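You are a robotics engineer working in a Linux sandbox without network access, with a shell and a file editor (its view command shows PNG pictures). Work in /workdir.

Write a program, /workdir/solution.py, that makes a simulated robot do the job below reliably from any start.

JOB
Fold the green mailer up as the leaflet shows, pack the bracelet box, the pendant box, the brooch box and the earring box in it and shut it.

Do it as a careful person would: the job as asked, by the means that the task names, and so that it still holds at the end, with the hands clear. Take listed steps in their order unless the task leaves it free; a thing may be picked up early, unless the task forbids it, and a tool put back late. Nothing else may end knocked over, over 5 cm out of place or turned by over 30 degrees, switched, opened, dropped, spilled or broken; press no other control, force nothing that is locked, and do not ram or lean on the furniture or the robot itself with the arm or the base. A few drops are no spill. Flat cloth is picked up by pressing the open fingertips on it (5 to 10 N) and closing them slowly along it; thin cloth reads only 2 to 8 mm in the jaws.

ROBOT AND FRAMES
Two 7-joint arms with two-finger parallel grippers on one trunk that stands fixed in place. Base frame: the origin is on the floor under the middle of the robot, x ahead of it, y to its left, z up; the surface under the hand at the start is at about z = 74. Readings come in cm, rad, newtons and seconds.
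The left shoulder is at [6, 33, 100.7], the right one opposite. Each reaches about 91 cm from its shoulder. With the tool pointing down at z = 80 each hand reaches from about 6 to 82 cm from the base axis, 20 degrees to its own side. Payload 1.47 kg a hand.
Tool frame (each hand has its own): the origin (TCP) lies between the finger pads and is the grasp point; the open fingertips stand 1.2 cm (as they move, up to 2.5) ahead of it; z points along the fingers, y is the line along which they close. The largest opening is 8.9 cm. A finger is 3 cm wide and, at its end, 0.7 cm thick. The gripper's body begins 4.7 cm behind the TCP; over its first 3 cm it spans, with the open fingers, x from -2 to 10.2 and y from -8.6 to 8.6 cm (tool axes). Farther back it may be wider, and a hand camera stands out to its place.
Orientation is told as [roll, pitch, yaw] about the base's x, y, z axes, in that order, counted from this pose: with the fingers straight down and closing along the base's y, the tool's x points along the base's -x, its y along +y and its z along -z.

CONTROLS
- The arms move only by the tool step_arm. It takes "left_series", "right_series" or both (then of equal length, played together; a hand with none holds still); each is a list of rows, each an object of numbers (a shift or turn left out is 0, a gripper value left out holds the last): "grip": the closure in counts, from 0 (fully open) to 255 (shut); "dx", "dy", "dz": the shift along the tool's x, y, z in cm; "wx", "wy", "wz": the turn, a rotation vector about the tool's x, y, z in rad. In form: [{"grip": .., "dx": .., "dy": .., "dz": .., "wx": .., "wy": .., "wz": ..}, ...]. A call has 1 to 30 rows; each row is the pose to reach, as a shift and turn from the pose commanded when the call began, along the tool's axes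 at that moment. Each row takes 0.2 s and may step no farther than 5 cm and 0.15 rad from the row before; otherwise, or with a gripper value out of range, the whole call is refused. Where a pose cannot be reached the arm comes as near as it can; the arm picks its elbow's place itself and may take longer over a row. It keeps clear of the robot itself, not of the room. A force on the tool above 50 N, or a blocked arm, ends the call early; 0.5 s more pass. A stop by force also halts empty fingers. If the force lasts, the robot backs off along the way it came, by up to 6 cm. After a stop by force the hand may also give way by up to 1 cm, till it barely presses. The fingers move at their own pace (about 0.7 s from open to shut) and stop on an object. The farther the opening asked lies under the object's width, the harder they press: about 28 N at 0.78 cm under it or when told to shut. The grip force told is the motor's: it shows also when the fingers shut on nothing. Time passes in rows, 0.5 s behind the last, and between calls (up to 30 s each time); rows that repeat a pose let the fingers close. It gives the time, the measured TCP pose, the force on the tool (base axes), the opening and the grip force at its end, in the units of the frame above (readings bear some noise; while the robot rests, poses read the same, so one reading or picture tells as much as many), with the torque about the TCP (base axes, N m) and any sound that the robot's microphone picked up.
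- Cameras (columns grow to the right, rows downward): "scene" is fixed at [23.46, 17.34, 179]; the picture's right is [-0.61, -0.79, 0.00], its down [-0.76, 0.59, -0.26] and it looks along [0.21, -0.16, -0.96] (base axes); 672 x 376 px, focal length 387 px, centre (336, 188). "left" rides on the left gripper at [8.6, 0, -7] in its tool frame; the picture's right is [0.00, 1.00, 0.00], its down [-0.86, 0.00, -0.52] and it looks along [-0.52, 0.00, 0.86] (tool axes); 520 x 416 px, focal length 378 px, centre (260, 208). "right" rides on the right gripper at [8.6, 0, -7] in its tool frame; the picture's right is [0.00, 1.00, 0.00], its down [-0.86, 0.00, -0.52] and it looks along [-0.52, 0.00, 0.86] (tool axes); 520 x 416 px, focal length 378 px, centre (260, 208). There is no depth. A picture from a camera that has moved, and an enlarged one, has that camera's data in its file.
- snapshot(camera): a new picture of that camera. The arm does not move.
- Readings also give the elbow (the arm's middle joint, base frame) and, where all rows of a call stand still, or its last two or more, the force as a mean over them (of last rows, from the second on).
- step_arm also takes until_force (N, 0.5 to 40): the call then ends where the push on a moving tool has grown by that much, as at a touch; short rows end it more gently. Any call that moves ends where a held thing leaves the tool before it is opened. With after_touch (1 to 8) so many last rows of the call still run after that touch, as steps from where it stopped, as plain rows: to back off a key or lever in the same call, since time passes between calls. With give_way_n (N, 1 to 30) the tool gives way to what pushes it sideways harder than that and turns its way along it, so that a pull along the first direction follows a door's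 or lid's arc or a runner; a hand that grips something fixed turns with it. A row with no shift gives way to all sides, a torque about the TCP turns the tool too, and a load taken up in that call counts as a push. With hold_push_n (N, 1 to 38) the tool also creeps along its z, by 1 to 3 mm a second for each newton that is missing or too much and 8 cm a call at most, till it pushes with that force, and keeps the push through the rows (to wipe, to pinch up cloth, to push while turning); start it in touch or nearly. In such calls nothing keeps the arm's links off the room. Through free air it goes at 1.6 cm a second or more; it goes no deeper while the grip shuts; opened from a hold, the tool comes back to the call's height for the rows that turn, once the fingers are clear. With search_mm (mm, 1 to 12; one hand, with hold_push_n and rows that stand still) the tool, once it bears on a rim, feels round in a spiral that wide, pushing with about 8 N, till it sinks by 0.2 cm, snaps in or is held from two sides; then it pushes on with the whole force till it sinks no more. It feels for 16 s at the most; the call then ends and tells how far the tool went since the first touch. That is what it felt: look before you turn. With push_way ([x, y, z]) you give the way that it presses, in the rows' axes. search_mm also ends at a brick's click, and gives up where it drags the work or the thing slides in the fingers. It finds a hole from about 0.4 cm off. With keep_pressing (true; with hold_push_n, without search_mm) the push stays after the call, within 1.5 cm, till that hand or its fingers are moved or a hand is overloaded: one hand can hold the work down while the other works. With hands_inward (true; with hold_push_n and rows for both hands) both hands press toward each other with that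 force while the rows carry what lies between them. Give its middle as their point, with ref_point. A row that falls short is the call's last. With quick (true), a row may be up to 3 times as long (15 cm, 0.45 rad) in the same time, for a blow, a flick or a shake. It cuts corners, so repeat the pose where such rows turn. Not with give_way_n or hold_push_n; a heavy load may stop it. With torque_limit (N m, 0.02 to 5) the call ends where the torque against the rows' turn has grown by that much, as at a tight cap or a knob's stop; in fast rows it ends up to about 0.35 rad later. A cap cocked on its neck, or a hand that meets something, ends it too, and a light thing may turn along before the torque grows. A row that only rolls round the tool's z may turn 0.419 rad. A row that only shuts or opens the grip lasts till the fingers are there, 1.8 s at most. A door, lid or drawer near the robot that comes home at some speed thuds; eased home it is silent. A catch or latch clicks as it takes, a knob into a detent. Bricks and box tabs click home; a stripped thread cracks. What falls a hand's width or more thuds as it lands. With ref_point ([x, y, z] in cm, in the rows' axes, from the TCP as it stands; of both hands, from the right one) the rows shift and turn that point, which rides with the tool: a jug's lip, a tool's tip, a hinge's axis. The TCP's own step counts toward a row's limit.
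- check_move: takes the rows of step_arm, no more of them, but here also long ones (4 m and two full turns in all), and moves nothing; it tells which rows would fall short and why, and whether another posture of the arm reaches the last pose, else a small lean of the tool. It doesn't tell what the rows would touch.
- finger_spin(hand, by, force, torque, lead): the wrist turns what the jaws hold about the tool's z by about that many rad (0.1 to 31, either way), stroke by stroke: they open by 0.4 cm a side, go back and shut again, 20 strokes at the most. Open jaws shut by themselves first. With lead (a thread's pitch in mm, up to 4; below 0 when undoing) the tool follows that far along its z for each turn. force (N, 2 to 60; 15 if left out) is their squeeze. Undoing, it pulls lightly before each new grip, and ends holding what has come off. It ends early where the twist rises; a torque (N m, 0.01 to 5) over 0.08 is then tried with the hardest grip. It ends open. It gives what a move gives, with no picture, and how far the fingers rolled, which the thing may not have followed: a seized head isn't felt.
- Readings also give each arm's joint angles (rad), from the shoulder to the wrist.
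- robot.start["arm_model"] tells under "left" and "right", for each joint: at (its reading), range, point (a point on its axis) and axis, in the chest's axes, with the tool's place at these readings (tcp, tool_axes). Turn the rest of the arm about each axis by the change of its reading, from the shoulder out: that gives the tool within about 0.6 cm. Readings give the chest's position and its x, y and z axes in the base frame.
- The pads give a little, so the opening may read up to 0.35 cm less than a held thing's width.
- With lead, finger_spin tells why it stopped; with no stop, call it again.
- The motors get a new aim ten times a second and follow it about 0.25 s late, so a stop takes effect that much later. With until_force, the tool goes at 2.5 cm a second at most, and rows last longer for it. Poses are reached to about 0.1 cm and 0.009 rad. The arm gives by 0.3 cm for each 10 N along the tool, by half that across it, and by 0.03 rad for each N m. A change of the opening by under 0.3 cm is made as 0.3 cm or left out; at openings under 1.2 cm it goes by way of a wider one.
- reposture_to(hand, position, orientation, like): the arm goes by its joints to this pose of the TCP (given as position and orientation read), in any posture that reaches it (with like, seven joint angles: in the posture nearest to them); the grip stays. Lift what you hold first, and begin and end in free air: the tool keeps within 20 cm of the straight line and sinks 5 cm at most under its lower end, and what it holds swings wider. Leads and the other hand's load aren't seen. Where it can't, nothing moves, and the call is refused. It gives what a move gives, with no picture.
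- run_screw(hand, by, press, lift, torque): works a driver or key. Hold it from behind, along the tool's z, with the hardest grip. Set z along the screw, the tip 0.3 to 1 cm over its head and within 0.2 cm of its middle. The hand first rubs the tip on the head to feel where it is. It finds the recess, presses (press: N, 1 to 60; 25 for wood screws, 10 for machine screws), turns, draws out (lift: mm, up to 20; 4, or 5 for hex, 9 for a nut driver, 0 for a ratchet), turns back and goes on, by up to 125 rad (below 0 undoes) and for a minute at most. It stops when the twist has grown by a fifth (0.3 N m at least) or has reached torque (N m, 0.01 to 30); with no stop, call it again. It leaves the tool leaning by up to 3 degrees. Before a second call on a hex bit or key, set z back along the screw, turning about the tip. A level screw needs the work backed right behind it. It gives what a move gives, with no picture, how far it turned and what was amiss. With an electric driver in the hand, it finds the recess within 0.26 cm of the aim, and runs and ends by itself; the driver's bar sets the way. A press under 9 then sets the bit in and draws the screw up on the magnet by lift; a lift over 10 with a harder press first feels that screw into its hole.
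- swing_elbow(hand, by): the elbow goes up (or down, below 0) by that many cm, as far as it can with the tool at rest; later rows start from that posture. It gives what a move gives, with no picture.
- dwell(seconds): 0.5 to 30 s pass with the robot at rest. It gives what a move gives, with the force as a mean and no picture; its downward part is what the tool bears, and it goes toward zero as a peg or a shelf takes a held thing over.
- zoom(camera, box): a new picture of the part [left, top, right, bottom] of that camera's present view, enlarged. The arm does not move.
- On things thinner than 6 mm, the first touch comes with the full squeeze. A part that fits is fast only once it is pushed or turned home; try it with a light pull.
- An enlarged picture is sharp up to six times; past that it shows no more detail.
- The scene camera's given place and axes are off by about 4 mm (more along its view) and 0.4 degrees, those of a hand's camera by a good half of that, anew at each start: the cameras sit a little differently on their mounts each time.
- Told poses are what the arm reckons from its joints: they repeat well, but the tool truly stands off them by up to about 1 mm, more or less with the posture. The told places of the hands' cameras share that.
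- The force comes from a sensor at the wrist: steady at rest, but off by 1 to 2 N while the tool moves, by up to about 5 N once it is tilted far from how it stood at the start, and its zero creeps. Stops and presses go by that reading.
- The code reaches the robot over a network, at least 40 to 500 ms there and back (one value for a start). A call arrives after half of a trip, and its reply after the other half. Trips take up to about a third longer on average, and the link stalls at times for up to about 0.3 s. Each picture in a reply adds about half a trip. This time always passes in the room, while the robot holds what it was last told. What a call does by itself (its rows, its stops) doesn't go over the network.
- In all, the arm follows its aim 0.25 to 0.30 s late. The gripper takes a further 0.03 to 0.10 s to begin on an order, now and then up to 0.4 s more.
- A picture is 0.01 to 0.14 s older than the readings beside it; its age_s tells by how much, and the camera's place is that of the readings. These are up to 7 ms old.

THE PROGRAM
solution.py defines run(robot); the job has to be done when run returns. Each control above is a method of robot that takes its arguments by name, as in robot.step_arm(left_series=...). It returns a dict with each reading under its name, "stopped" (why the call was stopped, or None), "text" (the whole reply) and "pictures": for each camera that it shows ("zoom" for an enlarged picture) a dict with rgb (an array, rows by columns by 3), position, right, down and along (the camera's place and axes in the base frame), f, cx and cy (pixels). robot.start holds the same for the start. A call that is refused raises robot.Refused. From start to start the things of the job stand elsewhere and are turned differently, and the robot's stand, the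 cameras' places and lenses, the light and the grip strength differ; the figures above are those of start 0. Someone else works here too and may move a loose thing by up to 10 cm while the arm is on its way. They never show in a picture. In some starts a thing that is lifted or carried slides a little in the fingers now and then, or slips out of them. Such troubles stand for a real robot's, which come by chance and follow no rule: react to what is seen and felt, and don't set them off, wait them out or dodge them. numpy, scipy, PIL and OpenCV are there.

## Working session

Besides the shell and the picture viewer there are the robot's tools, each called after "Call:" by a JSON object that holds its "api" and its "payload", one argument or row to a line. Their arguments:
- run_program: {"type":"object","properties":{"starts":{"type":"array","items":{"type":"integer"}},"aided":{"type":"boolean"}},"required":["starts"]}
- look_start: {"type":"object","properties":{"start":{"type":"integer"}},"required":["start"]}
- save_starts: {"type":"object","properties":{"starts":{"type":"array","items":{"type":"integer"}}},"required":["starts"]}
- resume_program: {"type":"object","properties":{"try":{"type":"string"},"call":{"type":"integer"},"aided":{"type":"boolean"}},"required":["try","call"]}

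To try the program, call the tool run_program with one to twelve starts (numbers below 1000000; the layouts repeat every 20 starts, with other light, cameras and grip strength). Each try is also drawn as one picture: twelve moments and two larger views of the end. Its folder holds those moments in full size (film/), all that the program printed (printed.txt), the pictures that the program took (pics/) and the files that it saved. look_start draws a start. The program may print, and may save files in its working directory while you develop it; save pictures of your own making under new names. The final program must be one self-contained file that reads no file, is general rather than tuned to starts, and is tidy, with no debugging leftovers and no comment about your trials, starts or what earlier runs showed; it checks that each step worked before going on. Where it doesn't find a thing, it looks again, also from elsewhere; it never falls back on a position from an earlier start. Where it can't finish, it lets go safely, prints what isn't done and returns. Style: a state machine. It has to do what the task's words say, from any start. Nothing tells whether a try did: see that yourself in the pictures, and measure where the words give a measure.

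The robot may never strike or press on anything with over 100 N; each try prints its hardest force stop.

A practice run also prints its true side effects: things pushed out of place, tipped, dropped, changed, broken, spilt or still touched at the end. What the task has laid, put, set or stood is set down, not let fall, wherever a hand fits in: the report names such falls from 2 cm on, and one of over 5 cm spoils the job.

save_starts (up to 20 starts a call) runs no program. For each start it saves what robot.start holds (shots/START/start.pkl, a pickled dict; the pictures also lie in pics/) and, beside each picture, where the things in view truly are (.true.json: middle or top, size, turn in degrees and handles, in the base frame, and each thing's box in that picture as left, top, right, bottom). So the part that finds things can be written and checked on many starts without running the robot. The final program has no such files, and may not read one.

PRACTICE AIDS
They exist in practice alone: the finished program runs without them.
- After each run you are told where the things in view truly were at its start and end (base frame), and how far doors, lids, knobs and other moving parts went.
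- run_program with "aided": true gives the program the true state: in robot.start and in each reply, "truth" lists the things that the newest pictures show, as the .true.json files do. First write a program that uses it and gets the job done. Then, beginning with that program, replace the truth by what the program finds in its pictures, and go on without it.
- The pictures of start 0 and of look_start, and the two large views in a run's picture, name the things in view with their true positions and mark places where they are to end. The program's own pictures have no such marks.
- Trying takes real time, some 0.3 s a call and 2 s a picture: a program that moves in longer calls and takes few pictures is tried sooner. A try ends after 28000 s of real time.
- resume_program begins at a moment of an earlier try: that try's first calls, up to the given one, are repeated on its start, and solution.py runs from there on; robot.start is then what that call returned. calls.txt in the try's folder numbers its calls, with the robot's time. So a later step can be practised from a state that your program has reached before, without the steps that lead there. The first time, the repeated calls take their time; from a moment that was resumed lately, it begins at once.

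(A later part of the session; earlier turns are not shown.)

```bash
cd /workdir; cat src/p4_fold.py
```

```text
# ----------------------------------------------------------------------------- folding

def tilted(back=0.0, left=0.0, roll=0.0):
    """A turn of the upright hand: rolled about itself, its top leaning to the left and toward the lid."""
    return rot_y(back) @ rot_x(-left) @ rot_z(roll)


def span(first, last, pitch):
    return np.linspace(first, last, math.ceil(abs(last - first) / pitch) + 1)


SIDES_AND_ROLLS = [(side, roll * side) for roll in (-1, 1) for side in (1, -1)]


class Folder:
    """The moves that fold the mailer. self.mailer tells where it is believed to lie."""

    def __init__(self, rig, sight):
        self.rig, self.sight, self.mailer, self.roll = rig, sight, None, 1

    def local(self, hand, feature):
        return self.mailer.local(self.rig.pose(hand).point(feature))

    def shift(self, hand, *shifts, step=2.0):
        """Moves a hand from where it truly is by shifts in the mailer's frame."""
        self.rig.sync(hand)
        places = np.cumsum(shifts, axis=0) @ self.mailer.axes.T
        self.rig.go(hand, *[self.rig.aims[hand].moved(p) for p in places], step=step)
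        self.rig.sync(hand)

    def come_first(self, hand, pose, gap):
        """Brings a hand over the mailer while nothing holds that, and looks whether it is still there."""
        self.rig.come(hand, pose, gap)
        self.sight.confirm(self.mailer, hand)

    def hold_down(self, hand, pose, force, gap=4.0):
        """Presses the mailer onto the table and keeps it so."""
        self.come_first(hand, pose, gap)
        self.rig.go(hand, pose.moved(UP * 2), pose.moved(UP * 0.6), step=1.5)
        self.rig.push(hand, force, -UP, keep_pressing=True)

    def let_up(self, hand):
        self.shift(hand, UP * 1.5, step=0.5)
        self.rig.retire(hand)

    def pinch(self, hand, what, least=0.15, most=0.8):
        self.rig.grip(hand, SHUT)
        if not least < self.rig.width(hand) < most:
            raise Trouble(f"the fingers read {self.rig.width(hand):.2f} cm on {what}")

    def draw_to(self, hand, goal):
        """Slides the mailer, which the hand grips, to another place."""
        pose, turn = self.rig.aims[hand], goal.axes @ self.mailer.axes.T
        self.rig.go(hand, Pose(goal.world(self.mailer.local(pose.p)), turn @ pose.axes, pose.grip), step=1.5, turn=0.07)
        self.mailer = self.mailer.placed(*goal.origin[:2], goal.yaw)

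    # The back crease is broken in from the front: the base is swung up while the back wall is held flat.

    def swung(self, side, angle, radius, lean, grip=OPEN, finger=1, off=0.0):
        """The lifting hand at the front wall while the base is swung up by an angle."""
        place = (WALL_X - radius * cos(angle) + off * sin(angle), 3.5 * side, radius * sin(angle) + off * cos(angle))
        return self.mailer.pose(place, tilted(-lean, 0, 90 * self.roll), grip, pad_edge(grip, finger * self.roll))

    def carrying(self, mailer, side, base=0.0, wall=70.0):
        """The hand that holds the front wall, with the base swung up by an angle."""
        hinge = vec(WALL_X - 2 * WALL_X * cos(base), 3.5 * side, 0.15 + 0.3 * cos(base) + 2 * WALL_X * sin(base))
        return mailer.pose(hinge + 2.7 * vec(-cos(wall), 0, sin(wall)), tilted(wall - 90, 0, 90 * self.roll), SHUT)

    def swing_paths(self, option, goal):
        side, self.roll = option
        hold = self.mailer.pose((8.4, side, 0.6), tilted(0, -47 * side, 180), SHUT)
        rows = ((0, 18, 3.5), (36, 17, 3.5), (0, 17, 20), (70, 14, 20), (80, 14, 10))
        carry = [self.carrying(self.mailer, side), self.carrying(goal, side), self.carrying(goal, side, wall=58)]
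        return {HAND[-side]: [hold], HAND[side]: [self.swung(side, *row) for row in rows] + carry}

    def lift_edge(self, hand, first, last, force):
        """Takes the front edge up along its arc by the friction of a pad that is pushed against it."""
        outward, angles = -self.mailer.axes[:, 0], span(first, last, 32)
        for start, end in zip(angles, angles[1:]):
            pose, middle = self.rig.aims[hand], (start + end) / 2
            arc = [pose.moved(17.2 * (outward * (cos(a) - cos(start)) + UP * (sin(a) - sin(start))))
                   for a in span(start, end, 2.2)[1:]]
            self.rig.push(hand, force, -outward * cos(middle) - UP * sin(middle), arc)

    def lift_base(self, side):
        """Lifts the front edge far enough to leave it standing off the table."""
        rig, hand, inward = self.rig, HAND[side], self.mailer.axes[:, 0]
        rig.come(hand, self.swung(side, 0, 17.9, 3.5), 0.7)
        rig.go(hand, self.swung(side, 0, 17.9, 3.5, off=-0.08), step=0.3)
        rig.push(hand, 10, inward, rows=10)
        miss = self.local(hand, pad_edge(OPEN, self.roll))[0] + 11.52
        if abs(miss) > 0.8:
            raise Trouble("the finger has missed the mailer's front edge")
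        self.mailer = self.mailer.shifted(miss, 0)
        self.lift_edge(hand, 0, 32, 10)
        self.shift(hand, vec(-5, 0, 0))

    def scoop_front_wall(self, side):
        """Takes the raised edge on a pad, swings the base up and grips the front wall."""
        rig, hand, inward = self.rig, HAND[side], self.mailer.axes[:, 0]
        rig.go(hand, self.swung(side, 22, 21, 20), self.swung(side, 0, 18, 20, off=2.5))
        rig.go(hand, self.swung(side, 0, 17.8, 20, off=0.2), step=0.6)
        rig.push(hand, 4, inward, rows=12)
        self.lift_edge(hand, 7, 47, 4)
        rig.go(hand, self.swung(side, 55, 14.8, 20), self.swung(side, 63, 14.3, 20), self.swung(side, 70, 14, 20), step=1.2)
        rig.go(hand, *[self.swung(side, 70, 14, 20, grip) for grip in (50, 100, 150, 200, 230, SHUT)])
        self.pinch(hand, "the front wall")

    def lay_and_square(self, side, goal):
        """Lays the base down again, draws the mailer to its working place and lets go."""
        rig, hand = self.rig, HAND[side]
        rig.go(hand, *[self.carrying(self.mailer, side, a) for a in span(52, 0, 7)])
        rig.go(hand, *[self.carrying(self.mailer.towards(goal, t), side) for t in span(0, 1, 0.07)])
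        self.mailer = self.mailer.towards(goal, 1)
        rig.go(hand, self.carrying(goal, side, wall=58))
        rig.go(hand, *[goal.pose((-7.3 - 0.5 * k, 3.5 * side, 2.6 - 0.3 * k), tilted(-32, 0, 90 * self.roll), grip,
                                 pad_edge(grip, self.roll)) for k, grip in enumerate((230, 190, 150, 110, 70))])
        self.shift(hand, vec(-2.5, 0, -0.3), vec(-0.5, 0, 4))
        rig.retire(hand)

    def break_back_crease(self, goal):
        rig = self.rig
        option = rig.choose(SIDES_AND_ROLLS, lambda o: self.swing_paths(o, goal))
        side = option[0]
        self.hold_down(HAND[-side], self.swing_paths(option, goal)[HAND[-side]][0], 28)
        self.lift_base(side)
        self.scoop_front_wall(side)
        rig.go(HAND[side], *[self.swung(side, a, 14, 90 - a, SHUT, 0, 0.15) for a in (74, 78, 82, 76, 70)],
               *[self.carrying(self.mailer, side, a) for a in (64, 58)])
        self.let_up(HAND[-side])
        self.lay_and_square(side, goal)

    # A crease springs back by about 60 degrees, so the long walls are folded that far past upright.

    def on_wall(self, end, y, angle, radius, back, left=0.0):
        """The shut hand with an edge of its tip on the outside of the front (-1) or back (1) wall."""
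        place = (end * (WALL_X + radius * cos(angle) + 0.15 * sin(angle)), y, 0.15 + radius * sin(angle) - 0.15 * cos(angle))
        return self.mailer.pose(place, tilted(back, left, 90 * self.roll), SHUT, self.pressing_edge(end))

    def pressing_edge(self, end):
        return vec(0, end * self.roll * 0.7, tip_ahead(SHUT))

    def press_wall(self, hand, end, y, back, angle):
        """Presses a wall that is folded far over on, until its measured angle is the one asked."""
        rig, aim, reached = self.rig, 133.0, 133.0
        for _ in range(7):
            aim += min(10.0, angle - reached + 0.5)
            rig.go(hand, self.on_wall(end, y, aim, 5.1, back), step=0.3)
            x, _, z = self.local(hand, self.pressing_edge(end))
            reached = math.degrees(math.atan2(z - 0.15, end * x - WALL_X)) - 1.5
            if reached > angle - 0.7 or np.linalg.norm(rig.force(hand)) > 34:
                break
        rig.go(hand, *[self.on_wall(end, y, a, 5.1, back) for a in span(aim, 130, 5)])

    def on_flap(self, side):
        return self.mailer.pose((0, 17.4 * side, CARD + 0.3), tilted(0, 14 * side, -90 * side), 20)

    def back_wall_path(self, option):
        """From behind the tuck flap's edge up and over, then down the lid to the back wall."""
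        side, self.roll, lean = option

        def at(angle, radius):
            back, left = np.interp(angle, (60, 130), (-8, 8)), np.interp(angle, (50, 100), (lean * side, 0))
            return self.on_wall(1, -2.0 * side, angle, radius, back, left).moved(UP * np.interp(angle, (25, 60, 68), (-2.3, -1.3, 0)))
        start = min(self.mailer.folds["back"], 60)
        path = [at(start, 23.8).moved(UP * -1.3)]
        path += [at(a, np.interp(a, (60, 68, 90), (22.2, 20.6, 19.5))) for a in span(start + 5, 133, 6)]
        return path + [at(133, r) for r in (15, 10, 5.1)]

    def raise_back_wall(self, angle):
        rig = self.rig
        option = rig.choose([(*o, lean) for lean in (0, 20, 38) for o in SIDES_AND_ROLLS],
                            lambda o: {HAND[-o[0]]: [self.on_flap(-o[0])], HAND[o[0]]: self.back_wall_path(o)[::3]})
        side, hand, path = option[0], HAND[option[0]], self.back_wall_path(option)
        self.hold_down(HAND[-side], self.on_flap(-side), 36)
        rig.come(hand, path[0])
        rig.go(hand, path[0], step=1.5)
        rig.go(hand, *path[1:-3])
        rig.go(hand, *path[-3:], step=2.5)
        self.press_wall(hand, 1, -2.0 * side, 8, angle)
        rig.go(hand, *path[:-16:-1])
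        rig.retire(hand)
        self.let_up(HAND[-side])

    def near_holder(self, side):
        """Where the front wall is pushed: as near the holding hand as the camera allows, lest the mailer spin."""
        return -side * (6.8 if self.roll == -side else 3.5)

    def front_wall_path(self, option):
        side, self.roll = option

        def at(angle, radius=5.1):
            return self.on_wall(-1, self.near_holder(side), angle, radius, np.interp(angle, (40, 110), (-32, -18)))
        return [at(10, 8.5)] + [at(a) for a in span(14, 133, 8)]

    def raise_front_wall(self, angle):
        rig = self.rig
        option = rig.choose(SIDES_AND_ROLLS,
                            lambda o: {HAND[-o[0]]: [self.on_flap(-o[0])], HAND[o[0]]: self.front_wall_path(o)[::4]})
        side, hand, path = option[0], HAND[option[0]], self.front_wall_path(option)
        self.hold_down(HAND[-side], self.on_flap(-side), 36)
        rig.come(hand, path[0])
        rig.go(hand, *path, step=1.5)
        self.press_wall(hand, -1, self.near_holder(side), -18, angle)
        rig.go(hand, *path[:-9:-1])
        self.shift(hand, vec(-1.5, 0, 0))
        rig.retire(hand)
        self.let_up(HAND[-side])

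    def on_front_wall(self, mailer, option, z, width):
        (side, roll), lean = option, self.mailer.folds["front"] - 90
        return mailer.pose((-WALL_X + z * sin(lean), 3.5 * side, z), tilted(lean, 0, 90 * roll), grip_for(width))

    def slide_to(self, goal):
        """Draws the mailer to another place by its upright front wall."""
        rig = self.rig
        option = rig.choose(SIDES_AND_ROLLS, lambda o: {HAND[o[0]]: [self.on_front_wall(m, o, 4, 4) for m in (self.mailer, goal)]})
        hand = HAND[option[0]]
        self.come_first(hand, self.on_front_wall(self.mailer, option, 8, 4), 1)
        rig.go(hand, *[self.on_front_wall(self.mailer, option, 4, width) for width in (4, 2, 1)], step=1.5)
        self.pinch(hand, "the front wall")
        self.draw_to(hand, goal)
        rig.grip(hand, grip_for(3))
        rig.go(hand, self.on_front_wall(goal, option, 8, 3), step=1.5)
        rig.retire(hand)

    # The ears are pushed at their feet, where the push does not bend the wall that they hang on.

    def on_base(self, side):
        """The shut hand of one side with its tip on the base."""
        return self.mailer.pose((-0.7, 3.0 * side, CARD + 0.25), tilted(-4, 14 * side), SHUT)

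    def ear_path(self, end, side):
        def at(a):
            radius = np.interp(a, (30, 90), (4.2, 4.8)) if a <= 90 else 1.9 / sin(a)
            x = WALL_X - radius * sin(a) + 0.15 * cos(a) + (1.45 if a <= 90 else -1.45)
            y = 9.49 + radius * cos(a) + 0.15 * sin(a) + 0.33
            back = np.interp(a, (60, 140), (0, -12)) if end > 0 else 0
            return self.mailer.pose((end * x, side * y, 1.15 - back / 40), tilted(back, 50 * side), SHUT)
        outward = self.mailer.axes[:, 1] * side
        return [at(-65).moved(outward * 5), at(-65)] + [at(a) for a in (*span(-48, 90, 14), *span(110, 150, 10))]

    def fold_ears(self, side):
        rig, hand, outward = self.rig, HAND[side], self.mailer.axes[:, 1] * side
        hold, paths = self.on_base(-side), [self.ear_path(end, side) for end in (-1, 1)]
        rig.choose([0], lambda _: {HAND[-side]: [hold], hand: paths[0][::5] + paths[1][::5]})
        self.hold_down(HAND[-side], hold, 30, 8)
        rig.come(hand, paths[0][0])
        for path in paths:
            rig.go(hand, path[0].moved(UP * 2), *path[:13], step=1.5)
            rig.go(hand, *path[13:], step=1.0)
            rig.go(hand, path[12], path[12].moved(outward * 8 + UP * 2), step=2.0)
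        rig.retire(hand)
        self.let_up(HAND[-side])

    # A side flap is lifted, stood up and rolled over by the inner finger; the outer finger then backs the wall.

    def at_flap(self, side, y, z, lean, width=8.9, back=0.0, finger=1, x=-0.3):
        """The hand at a side flap, placed by the pad of its outer (1) or inner (-1) finger."""
        grip = grip_for(width)
        return self.mailer.pose((x, y * side, z), tilted(back, lean * side), grip, pad_edge(grip, finger * side))

    def raising_path(self, side):
        """From under the flap's edge to the top of the upright outer wall."""
        path = [self.at_flap(side, y, z, 25, x=0) for y, z in ((21.3, 0.5), (21.1, 1.6), (20.5, 2.7), (19.5, 3.7), (18.2, 4.8))]
        return path + [self.at_flap(side, WALL_Y + r * cos(a), 0.15 + r * sin(a), 25, 8.9, -a / 11) for a, r in
                       ((40, 9.0), (52, 8.5), (62, 8.1), (72, 7.8), (81, 7.5), (89, 7.25))]

    def rolling_path(self, side):
        """The outer finger pushes the flap over; the inner one then takes its place and curls it down."""
        over = ((9.2, 7.3, 25, 8.9), (8.3, 7.2, 23, 8.2), (7.4, 7.0, 21, 6.5), (6.6, 6.8, 19, 4.5), (5.8, 6.9, 16, 2.5),
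                (5.8, 6.9, 16, 0), (5.6, 6.9, -5, 0))
        down = ((84, 3.8, 15, 6.0), (86, 3.8, 15, 4.7), (96, 3.8, 12, 4.6), (111, 3.8, 8, 4.4), (127, 4.1, 3, 4.1),
                (142, 4.7, 0, 3.7), (151, 5.4, 0, 3.4), (158, 5.8, 0, 3.0))
        return ([self.at_flap(side, *row, -8) for row in over] + [self.at_flap(side, 5.5, 7.0, -5, w, -8, -1) for w in (2, 4, 6)]
                + [self.at_flap(side, 9.3 - r * sin(a), 6.3 + r * cos(a), lean, w, -8, -1) for a, r, lean, w in down])

    def on_side_wall(self, side, y, z, width, x=-0.3):
        return self.mailer.pose((x, side * y, z), tilted(-8), grip_for(width))

    def pinch_ears(self, side):
        """Takes both ears of one side by their tips; pressed down, they draw the long walls upright."""
        rig, hand = self.rig, HAND[side]
        self.come_first(hand, self.on_side_wall(side, 9.6, 7.5, 3.6, 0), 1)
        rig.go(hand, *[self.on_side_wall(side, y, 1.55, w, 0.25) for y, w in ((9.6, 3.6), (9.6, 2.4), (9.5, 1.2), (9.45, 0))], step=1.5)
        self.pinch(hand, "the ears")

    def let_go_side(self, side, width):
        self.rig.grip(HAND[side], grip_for(width))
        self.shift(HAND[side], UP * 8)
        self.rig.retire(HAND[side])

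    def raise_flap(self, side):
        """If the flap lies flat, the hand on the far side lifts the mailer, so that a pad gets under its edge."""
        rig, hand, outward = self.rig, HAND[side], self.mailer.axes[:, 1] * side
        path = self.raising_path(side)
        if self.mailer.folds["outer", side] < 15:
            rig.come(hand, path[0].moved(outward * 2), 1.0)
            rig.move({hand: [path[0].moved(outward * 2)], HAND[-side]: [rig.aims[HAND[-side]].moved(UP * 1.9)]}, step=0.5)
            rig.go(hand, path[0], step=0.7)
            rig.shift(HAND[-side], UP * -1.9, step=0.6)
        else:
            rig.come(hand, path[1].moved(outward * 1.5))
            rig.go(hand, path[1].moved(outward * 1.5), step=1.5)
        rig.go(hand, *path[1:], step=1.0)

    def roll_side(self, side):
        """Rolls the flap down inside, squeezes the double wall and presses its tabs home; True if they click."""
        rig, hand = self.rig, HAND[side]
        rig.go(hand, *self.rolling_path(side), step=1.0)
        rig.go(hand, *[self.on_side_wall(side, *row) for row in ((8.95, 0.8, 2.2), (9.3, 0.9, 1.5), (9.5, 1.05, 0), (9.5, 1.1, 0))], step=0.5)
        self.pinch(hand, "the side wall", 0.6, 1.4)
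        rig.grip(hand, grip_for(3))
        rig.go(hand, *[self.on_side_wall(side, 9.5, z, width) for z, width in ((7.6, 3), (7.6, 0), (7.1, 0))], step=1.5)
        rig.push(hand, 18, -UP)
        clicked = rig.heard("click")
        rig.go(hand, self.on_side_wall(side, 9.5, 7.8, 0), step=1)
        rig.retire(hand)
        return clicked

    def loosen_flap(self, side):
        """Stands a flap up and lets it sink back; once the other side is finished, the ears would hold it flat."""
        rig, hand = self.rig, HAND[side]
        rig.choose([0], lambda _: {HAND[-side]: [self.on_side_wall(-side, 10, 2, 0)], hand: self.raising_path(side)[::3]})
        self.pinch_ears(-side)
        self.raise_flap(side)
        rig.go(hand, *self.raising_path(side)[:3:-1])
        self.shift(hand, vec(0, 2 * side, 0), UP * 8)
        rig.retire(hand)
        self.let_go_side(-side, 3.6)

    def fold_side(self, side, goal):
        """The far hand takes its ears or its finished wall, draws the mailer to a place and holds it there."""
        rig, holder, finished = self.rig, HAND[-side], self.mailer.folds["top", -side] > 70
        hold = self.on_side_wall(-side, 10, 2, 0)
        rig.choose([0], lambda _: {holder: [hold, hold.moved(goal.origin - self.mailer.origin)]})
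        if finished:
            self.come_first(holder, self.on_side_wall(-side, 9.5, 7.6, 4), 1)
            rig.go(holder, *[self.on_side_wall(-side, 9.5, 2.6, width) for width in (4, 2)], step=1.5)
            self.pinch(holder, "the side wall", 0.6, 1.4)
        else:
            self.pinch_ears(-side)
        self.draw_to(holder, goal)
        rig.choose([0], lambda _: {HAND[side]: self.raising_path(side)[::3] + self.rolling_path(side)[::4]})
        self.raise_flap(side)
        rig.push(holder, 15 if finished else 20, -UP, rows=8 if finished else 20, keep_pressing=True)
        clicked = self.roll_side(side)
        self.let_go_side(-side, 3.4)
        return clicked
```

```bash
cd /workdir; cat src/p5_lid.py src/p6_pack.py
```

```text
    # The lid stands upright on the back wall; its wings are pushed round like the ears.

    def on_front_corner(self, side, z=3.2, width=0.0):
        return self.mailer.pose((-2.7 + (3.2 - z) * 0.27, side * 9.5, z), tilted(-15), grip_for(width))

    def clamp_tray(self, side):
        rig, hand = self.rig, HAND[side]
        self.come_first(hand, self.on_front_corner(side, 7, 3.2), 1)
        rig.go(hand, *[self.on_front_corner(side, z, width) for z, width in ((7, 3.2), (3.2, 3.2), (3.2, 2))], step=1.5)
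        self.pinch(hand, "the side wall", 0.6, 1.4)
        rig.shift(hand, UP * -0.2)

    def free_tray(self, side):
        rig, hand = self.rig, HAND[side]
        rig.grip(hand, grip_for(3.0))
        rig.go(hand, self.on_front_corner(side, 8, 3.0), step=1.5)
        rig.retire(hand)

    def wing_path(self, side):
        outward = self.mailer.axes[:, 1] * side
        places = [(9.6, 12.6), (7.3, 12.6), (5.5, 12.6), (4.0, 12.2), (2.9, 11.4), (2.2, 10.3), (2.1, 9.0), (2.2, 7.8),
                  (2.5, 6.6), (3.0, 5.4), (3.8, 4.6), (4.6, 4.6)]
        path = [self.mailer.pose((x, side * y, 12.0), rot_z(side * np.interp(y, (6, 11), (20, 0))) @ tilted(0, 70 * side, 180), SHUT)
                for x, y in places]
        return [path[0].moved(outward * 3)] + path

    def fold_wing(self, side):
        rig, hand, path = self.rig, HAND[side], self.wing_path(side)
        rig.choose([0], lambda _: {HAND[-side]: [self.on_front_corner(-side)], hand: path[::3]})
        self.clamp_tray(-side)
        rig.come(hand, path[0])
        rig.go(hand, *path, step=1.2)
        rig.go(hand, path[9], path[7], path[6].moved(self.mailer.axes[:, 1] * side * 7), step=2)
        rig.retire(hand)
        self.free_tray(-side)

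    # The tuck flap is broken in between the fingers, then held doubled over while the lid swings down.

    def at_tuck(self, side, lid, tuck, along, lean, width, finger=0, outward=0, y=4.5, roll=1):
        """The hand's tip (0), rear pad (1) or front pad (-1) on the tuck flap, or on the lid where along is below 0."""
        corner = vec(WALL_X - LID * sin(lid), y * side, LID_HINGE + LID * cos(lid))
        angle, grip = lid + (tuck if along > 0 else 0), grip_for(width)
        place = corner + along * vec(-sin(angle), 0, cos(angle)) + abs(finger) * CARD / 2 * vec(cos(angle), 0, sin(angle))
        return self.mailer.pose(place, tilted(-lean, outward * side, 90 * side * roll), grip, pad_edge(grip, -finger * side * roll))

    def break_tuck(self, side):
        rig, hand = self.rig, HAND[side]
        path = [self.at_tuck(side, -t / 8, t, 2.6, t * 7 / 8, 0, 0, 65, 5.2, -1) for t in span(0, 118, 7)]
        first = path[0].with_grip(grip_for(5))
        rig.choose([0], lambda _: {HAND[-side]: [self.on_front_corner(-side)], hand: path[::4]})
        self.clamp_tray(-side)
        rig.come(hand, first.moved(first.axes[:, 2] * -6), 1)
        rig.go(hand, first, first.with_grip(grip_for(2)), step=1.5)
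        self.pinch(hand, "the tuck flap")
        rig.go(hand, *path[1:])
        rig.go(hand, *path[:8:-1])
        rig.grip(hand, grip_for(3))
        rig.shift(hand, rig.aims[hand].axes[:, 2] * -11)
        rig.retire(hand)
        self.free_tray(-side)

    def doubling_path(self, side):
        return [self.at_tuck(side, 0, tuck, along, -15, width, -1) for tuck, along, width in
                ((45, 4.3, 5.5), (55, 4.2, 5.5), (65, 4.1, 5.5), (75, 4.0, 5.5), (85, 3.9, 5.5), (97, 3.7, 5.2),
                 (110, 3.5, 4.5), (122, 3.5, 3.9), (132, 3.5, 3.0), (134, 3.5, 2.75))]

    def shutting_path(self, side):
        path = [self.at_tuck(side, a, 134, -2.9, a - 15, 2.75, 1) for a in span(0, 68, 5)]
        path += [self.at_tuck(side, 68, 0, -2.9, lean, w, 1) for lean, w in ((40, 3.0), (27, 3.7), (15, 4.7), (8, 6))]
        return path + [self.at_tuck(side, a, 0, -2.9, 8, 6, 1) for a in span(72, 88, 4)]

    def shut_lid(self, side):
        rig, hand = self.rig, HAND[side]
        doubling, shutting = self.doubling_path(side), self.shutting_path(side)
        rig.choose([0], lambda _: {HAND[-side]: [self.on_front_corner(-side)], hand: doubling[::3]})
        self.clamp_tray(-side)
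        rig.come(hand, doubling[0])
        rig.go(hand, *doubling, step=1.0)
        self.free_tray(-side)
        for k in range(0, len(shutting), 2):
            rig.go(hand, *shutting[k:k + 2], step=1.0)
            if np.linalg.norm(rig.force(hand)) > 22:
                rig.go(hand, *shutting[k::-1])
                raise Trouble("the lid jams")
        self.press_lid(hand)

    def press_lid(self, hand):
        self.rig.push(hand, 10, -UP)
        self.let_up(hand)


# ----------------------------------------------------------------------------- moving the boxes

# Where each box goes in the tray, in the order of packing: the hand only fits near the tray's middle, and its fingers
# can close from front to back only above the floor. Place of the box's underside; turn of the hand in the tray;
# turns of the hand on the box (0: closing across its width); lean of the hand toward its camera.
Slot = collections.namedtuple("Slot", "place turns grips lean")
SLOTS = {
    "pendant box": Slot((2.75, 0, CARD), (tilted(),), (90, -90), 22),
    "earring box": Slot((-2.25, 3.4, CARD), (tilted(),), (0, 90, 180, -90), 0),
    "brooch box": Slot((-2.25, -3.15, CARD), (tilted(),), (90, -90), 0),
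    "bracelet box": Slot((-1.0, 0, CARD + Box.height), (tilted(-10, 0, 90), tilted(-10, 0, -90)), (0, 180), 0),
}
Grasp = collections.namedtuple("Grasp", "hand turn lean")
CARRY = 8.5


class Packer:
    """The moves that take the boxes about. They are carried low, and set down by touch."""

    def __init__(self, rig, sight):
        self.rig, self.sight, self.boxes, self.holder = rig, sight, {}, None

    @staticmethod
    def width(box, grasp):
        return box.size[0 if grasp.turn % 180 else 1]

    def on_box(self, box, grasp):
        """The hand as it holds a box."""
        depth = 0.6 if grasp.lean == 0 else 0.3 + 1.6 * abs(sin(grasp.lean))
        pose = box.pose((0, 0, depth), rot_z(grasp.turn) @ tilted(-grasp.lean), grip_for(self.width(box, grasp)))
        return pose.with_grip(grip_for(self.width(box, grasp) + 2.4))

    def approach(self, box, grasp):
        """From a pose within easy reach, by way of one that shows the box, down to it."""
        pose = self.on_box(box, grasp)
        hover = pose.moved(pose.axes[:, 2] * -8).with_grip(OPEN)
        reach = (hover.p - self.rig.arms[grasp.hand].points[1]) * (1, 1, 0)
        length = np.linalg.norm(reach)
        return [hover.moved(UP * 5 + reach * (np.clip(length, 34, 56) / length - 1)), hover, pose]

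    def crowding(self, box, path, mailer):
        """How much the hand along a path comes near anything but the bare table; 0 is not at all."""
        table, card = self.sight.table, mailer.points()
        others = table.under([other for other in self.boxes.values() if other and other.name != box.name], 0.4)
        behind = table.cells[..., 0] > table.free_stretch(14)[0] + 12
        worst = 0.0
        for pose in in_steps(path, 4, 0.4):
            points = hand_points(pose)
            low, lower = points[points[:, 2] < TABLE + 22], points[points[:, 2] < TABLE + 2.2]
            worst = max(worst, table.at(~table.free & behind, low).sum() / 60 + table.at(others | ~table.free, lower).sum() / 3
                        + 8 * max(0.0, 0.6 - hand_gap(pose, card[card[:, 2] > TABLE + 1])))
        return worst

    def choose(self, box, options, path_of, mailer, checked):
        """The option with the freest way that an arm can go. Only the first poses of a path are checked for room."""
        crowding = [self.crowding(box, path_of(option)[1:checked], mailer) for option in options]
        for least, most in ((-1, 0.2), (0.2, 1.0), (1.0, 2.5)):
            with contextlib.suppress(Trouble):
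                return self.rig.choose([o for o, c in zip(options, crowding) if least < c <= most],
                                       lambda o: {o[0].hand: path_of(o)})
        return None

    def pick(self, box, grasp):
        """Takes a box after a look at it from close by; gives it as it lay."""
        rig, hand = self.rig, grasp.hand
        high, hover, _ = self.approach(box, grasp)
        self.boxes[box.name] = None
        rig.come(hand, high, 0)
        rig.go(hand, hover, step=2.5)
        seen = self.sight.box_in(box.name, self.sight.views(hand))
        if seen is None:
            raise Trouble(f"the {box.name} is no longer where it was")
        seen = seen.placed(*seen.origin[:2], box.yaw + wrap(seen.yaw - box.yaw, 90 if box.size[0] == box.size[1] else 180))
        if np.linalg.norm(seen.origin - box.origin) > 2 or abs(seen.yaw - box.yaw) > 12:
            self.boxes[box.name] = seen
            raise Trouble(f"the {box.name} has moved")
        pose = self.on_box(seen, grasp)
        rig.go(hand, pose.moved(pose.axes[:, 2] * -2.5), step=1.5)
        if rig.go(hand, pose, step=0.5, until_force=7):
            raise Trouble(f"a finger has met something beside the {box.name}")
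        rig.grip(hand, SHUT)
        self.holder = hand
        self.check_hold(box, grasp)
        return seen

    def check_hold(self, box, grasp):
        if abs(self.rig.width(grasp.hand) - self.width(box, grasp) + 0.1) > 0.6:
            raise Trouble(f"the {box.name} is not properly in the fingers")

    def set_down(self, hand, pose):
        """Lowers the held box to a pose and lets go; it may touch a little sooner if it has slid in the fingers."""
        rig = self.rig
        touched = rig.go(hand, pose.moved(UP * -0.35), step=0.5, until_force=6)
        if touched and rig.pose(hand).p[2] > pose.p[2] + 1.3:
            raise Trouble("the box meets something on its way down")
        self.release()

    def release(self):
        hand, self.holder = self.holder, None
        self.rig.grip(hand, grip_for(self.rig.width(hand) + 0.9))

    def shifting_path(self, box, grasp, spot):
        start, end = (self.on_box(b, grasp).with_grip(SHUT) for b in (box, box.placed(*spot, box.yaw)))
        return [start.moved(UP * 5), end.moved(UP * 5), end.moved(UP * 1.8), end]

    def shift_box(self, box, spots, mailer):
        """Puts a box on the first of some spots on the table that a hand can take it to."""
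        rig = self.rig

        def path_of(option):
            return self.approach(box, option[0]) + self.shifting_path(box, *option)
        turns = [turn for turn in (0, 180, 90, -90) if self.width(box, Grasp(None, turn, 0)) < 7]
        for spot, leans in itertools.product(spots, ((0,), (25, -25))):
            hands = sorted(HANDS, key=lambda hand: -SIDE[hand] * box.origin[1])[:1 if abs(box.origin[1]) > 15 else 2]
            option = self.choose(box, [(Grasp(*grasp), spot) for grasp in itertools.product(hands, turns, leans)], path_of, mailer, None)
            if option:
                break
        else:
            raise Trouble(f"no hand can shift the {box.name}")
        grasp, hand = option[0], option[0].hand
        path = self.shifting_path(self.pick(box, grasp), *option)
        rig.go(hand, *path[:3], step=2.0)
        self.check_hold(box, grasp)
        self.set_down(hand, path[3])
        rig.shift(hand, UP * 6, step=2.0)
        rig.retire(hand)

    def packing_path(self, box, grasp, turn, mailer):
        """Up from the table, to the tray's side, round to the slot's turn, over the slot and down into it."""
        start, slot = self.on_box(box, grasp).with_grip(SHUT), SLOTS[box.name]
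        in_tray = mailer.axes @ turn @ rot_z(-grasp.turn) @ box.axes.T
        end = Pose(mailer.world(slot.place) + in_tray @ (start.p - box.origin), in_tray @ start.axes, SHUT)
        end = end.moved(UP * box.size[1] / 2 * math.sqrt(max(0.0, 1 - in_tray[2, 2] ** 2)))
        lifted, over = start.moved(UP * CARRY), Pose((*end.p[:2], start.p[2] + CARRY), end.axes, SHUT)
        beside = vec(*mailer.world((-2, 24 * SIDE[grasp.hand], 0))[:2], lifted.p[2])
        return [lifted, Pose(beside, lifted.axes, SHUT), Pose(beside, end.axes, SHUT), over, end]

    def slide_in_hand(self, box, grasp):
        """How far the held box, which lay as given, has slid in the fingers."""
        was, now = self.on_box(box, grasp), self.rig.pose(grasp.hand)
        turn = now.axes @ was.axes.T
        heading = turn @ box.axes[:, 0]
        due = Box(box.name, now.p + turn @ (box.origin - was.p), math.degrees(math.atan2(heading[1], heading[0])))
        views = self.sight.views(grasp.hand)
        seen = fit(due, views, shrinks=(8, 4))
        across = unit(now.axes[:, 0] * (1, 1, 0))
        slide = (seen.origin - due.origin) @ across
        if likeness(seen, views) < 0.5 or abs(slide) > 1.6:
            raise Trouble(f"the {box.name} hangs askew in the fingers")
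        return across * slide

    def pack_box(self, box, mailer):
        """Takes a box from the table to its slot; False if no hand can do that from where it lies."""
        rig, slot = self.rig, SLOTS[box.name]

        def path_of(option):
            return self.approach(box, option[0]) + self.packing_path(box, *option, mailer)
        hand = HAND[1 if box.origin[1] > mailer.origin[1] else -1]
        options = [(Grasp(hand, grip, slot.lean), turn) for grip in slot.grips for turn in slot.turns]
        option = self.choose(box, options, path_of, mailer, -2)
        if option is None:
            return False
        grasp = option[0]
        box = self.pick(box, grasp)
        lifted, arrived, turned, over, end = self.packing_path(box, *option, mailer)
        rig.go(hand, lifted, arrived, turned, step=2.5)
        self.check_hold(box, grasp)
        slide = self.slide_in_hand(box, grasp)
        self.sight.confirm(mailer, hand)
        rig.go(hand, over.moved(-slide), step=2.5)
        self.check_hold(box, grasp)
        self.set_down(hand, end.moved(-slide))
        rig.shift(hand, UP * 7, step=1.5)
        rig.retire(hand)
        return True

    def put_back(self, mailer):
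        """Sets a box that is still in the fingers down on the table."""
        rig, hand = self.rig, self.holder
        rig.sync(hand)
        if rig.width(hand) > 1.2:
            pose = rig.aims[hand]
            x, y, _ = mailer.local(pose.p)
            if abs(y) < 20 and abs(x) < 12:
                lifted = Pose((*pose.p[:2], TABLE + CARRY + 3), pose.axes, SHUT)
                rig.go(hand, lifted, lifted.moved(mailer.axes[:, 1] * (24 * SIDE[hand] - y)), step=2.0)
            rig.shift(hand, UP * min(0.0, TABLE + 2.3 - rig.aims[hand].p[2]), step=0.5, until_force=6)
        self.release()
```

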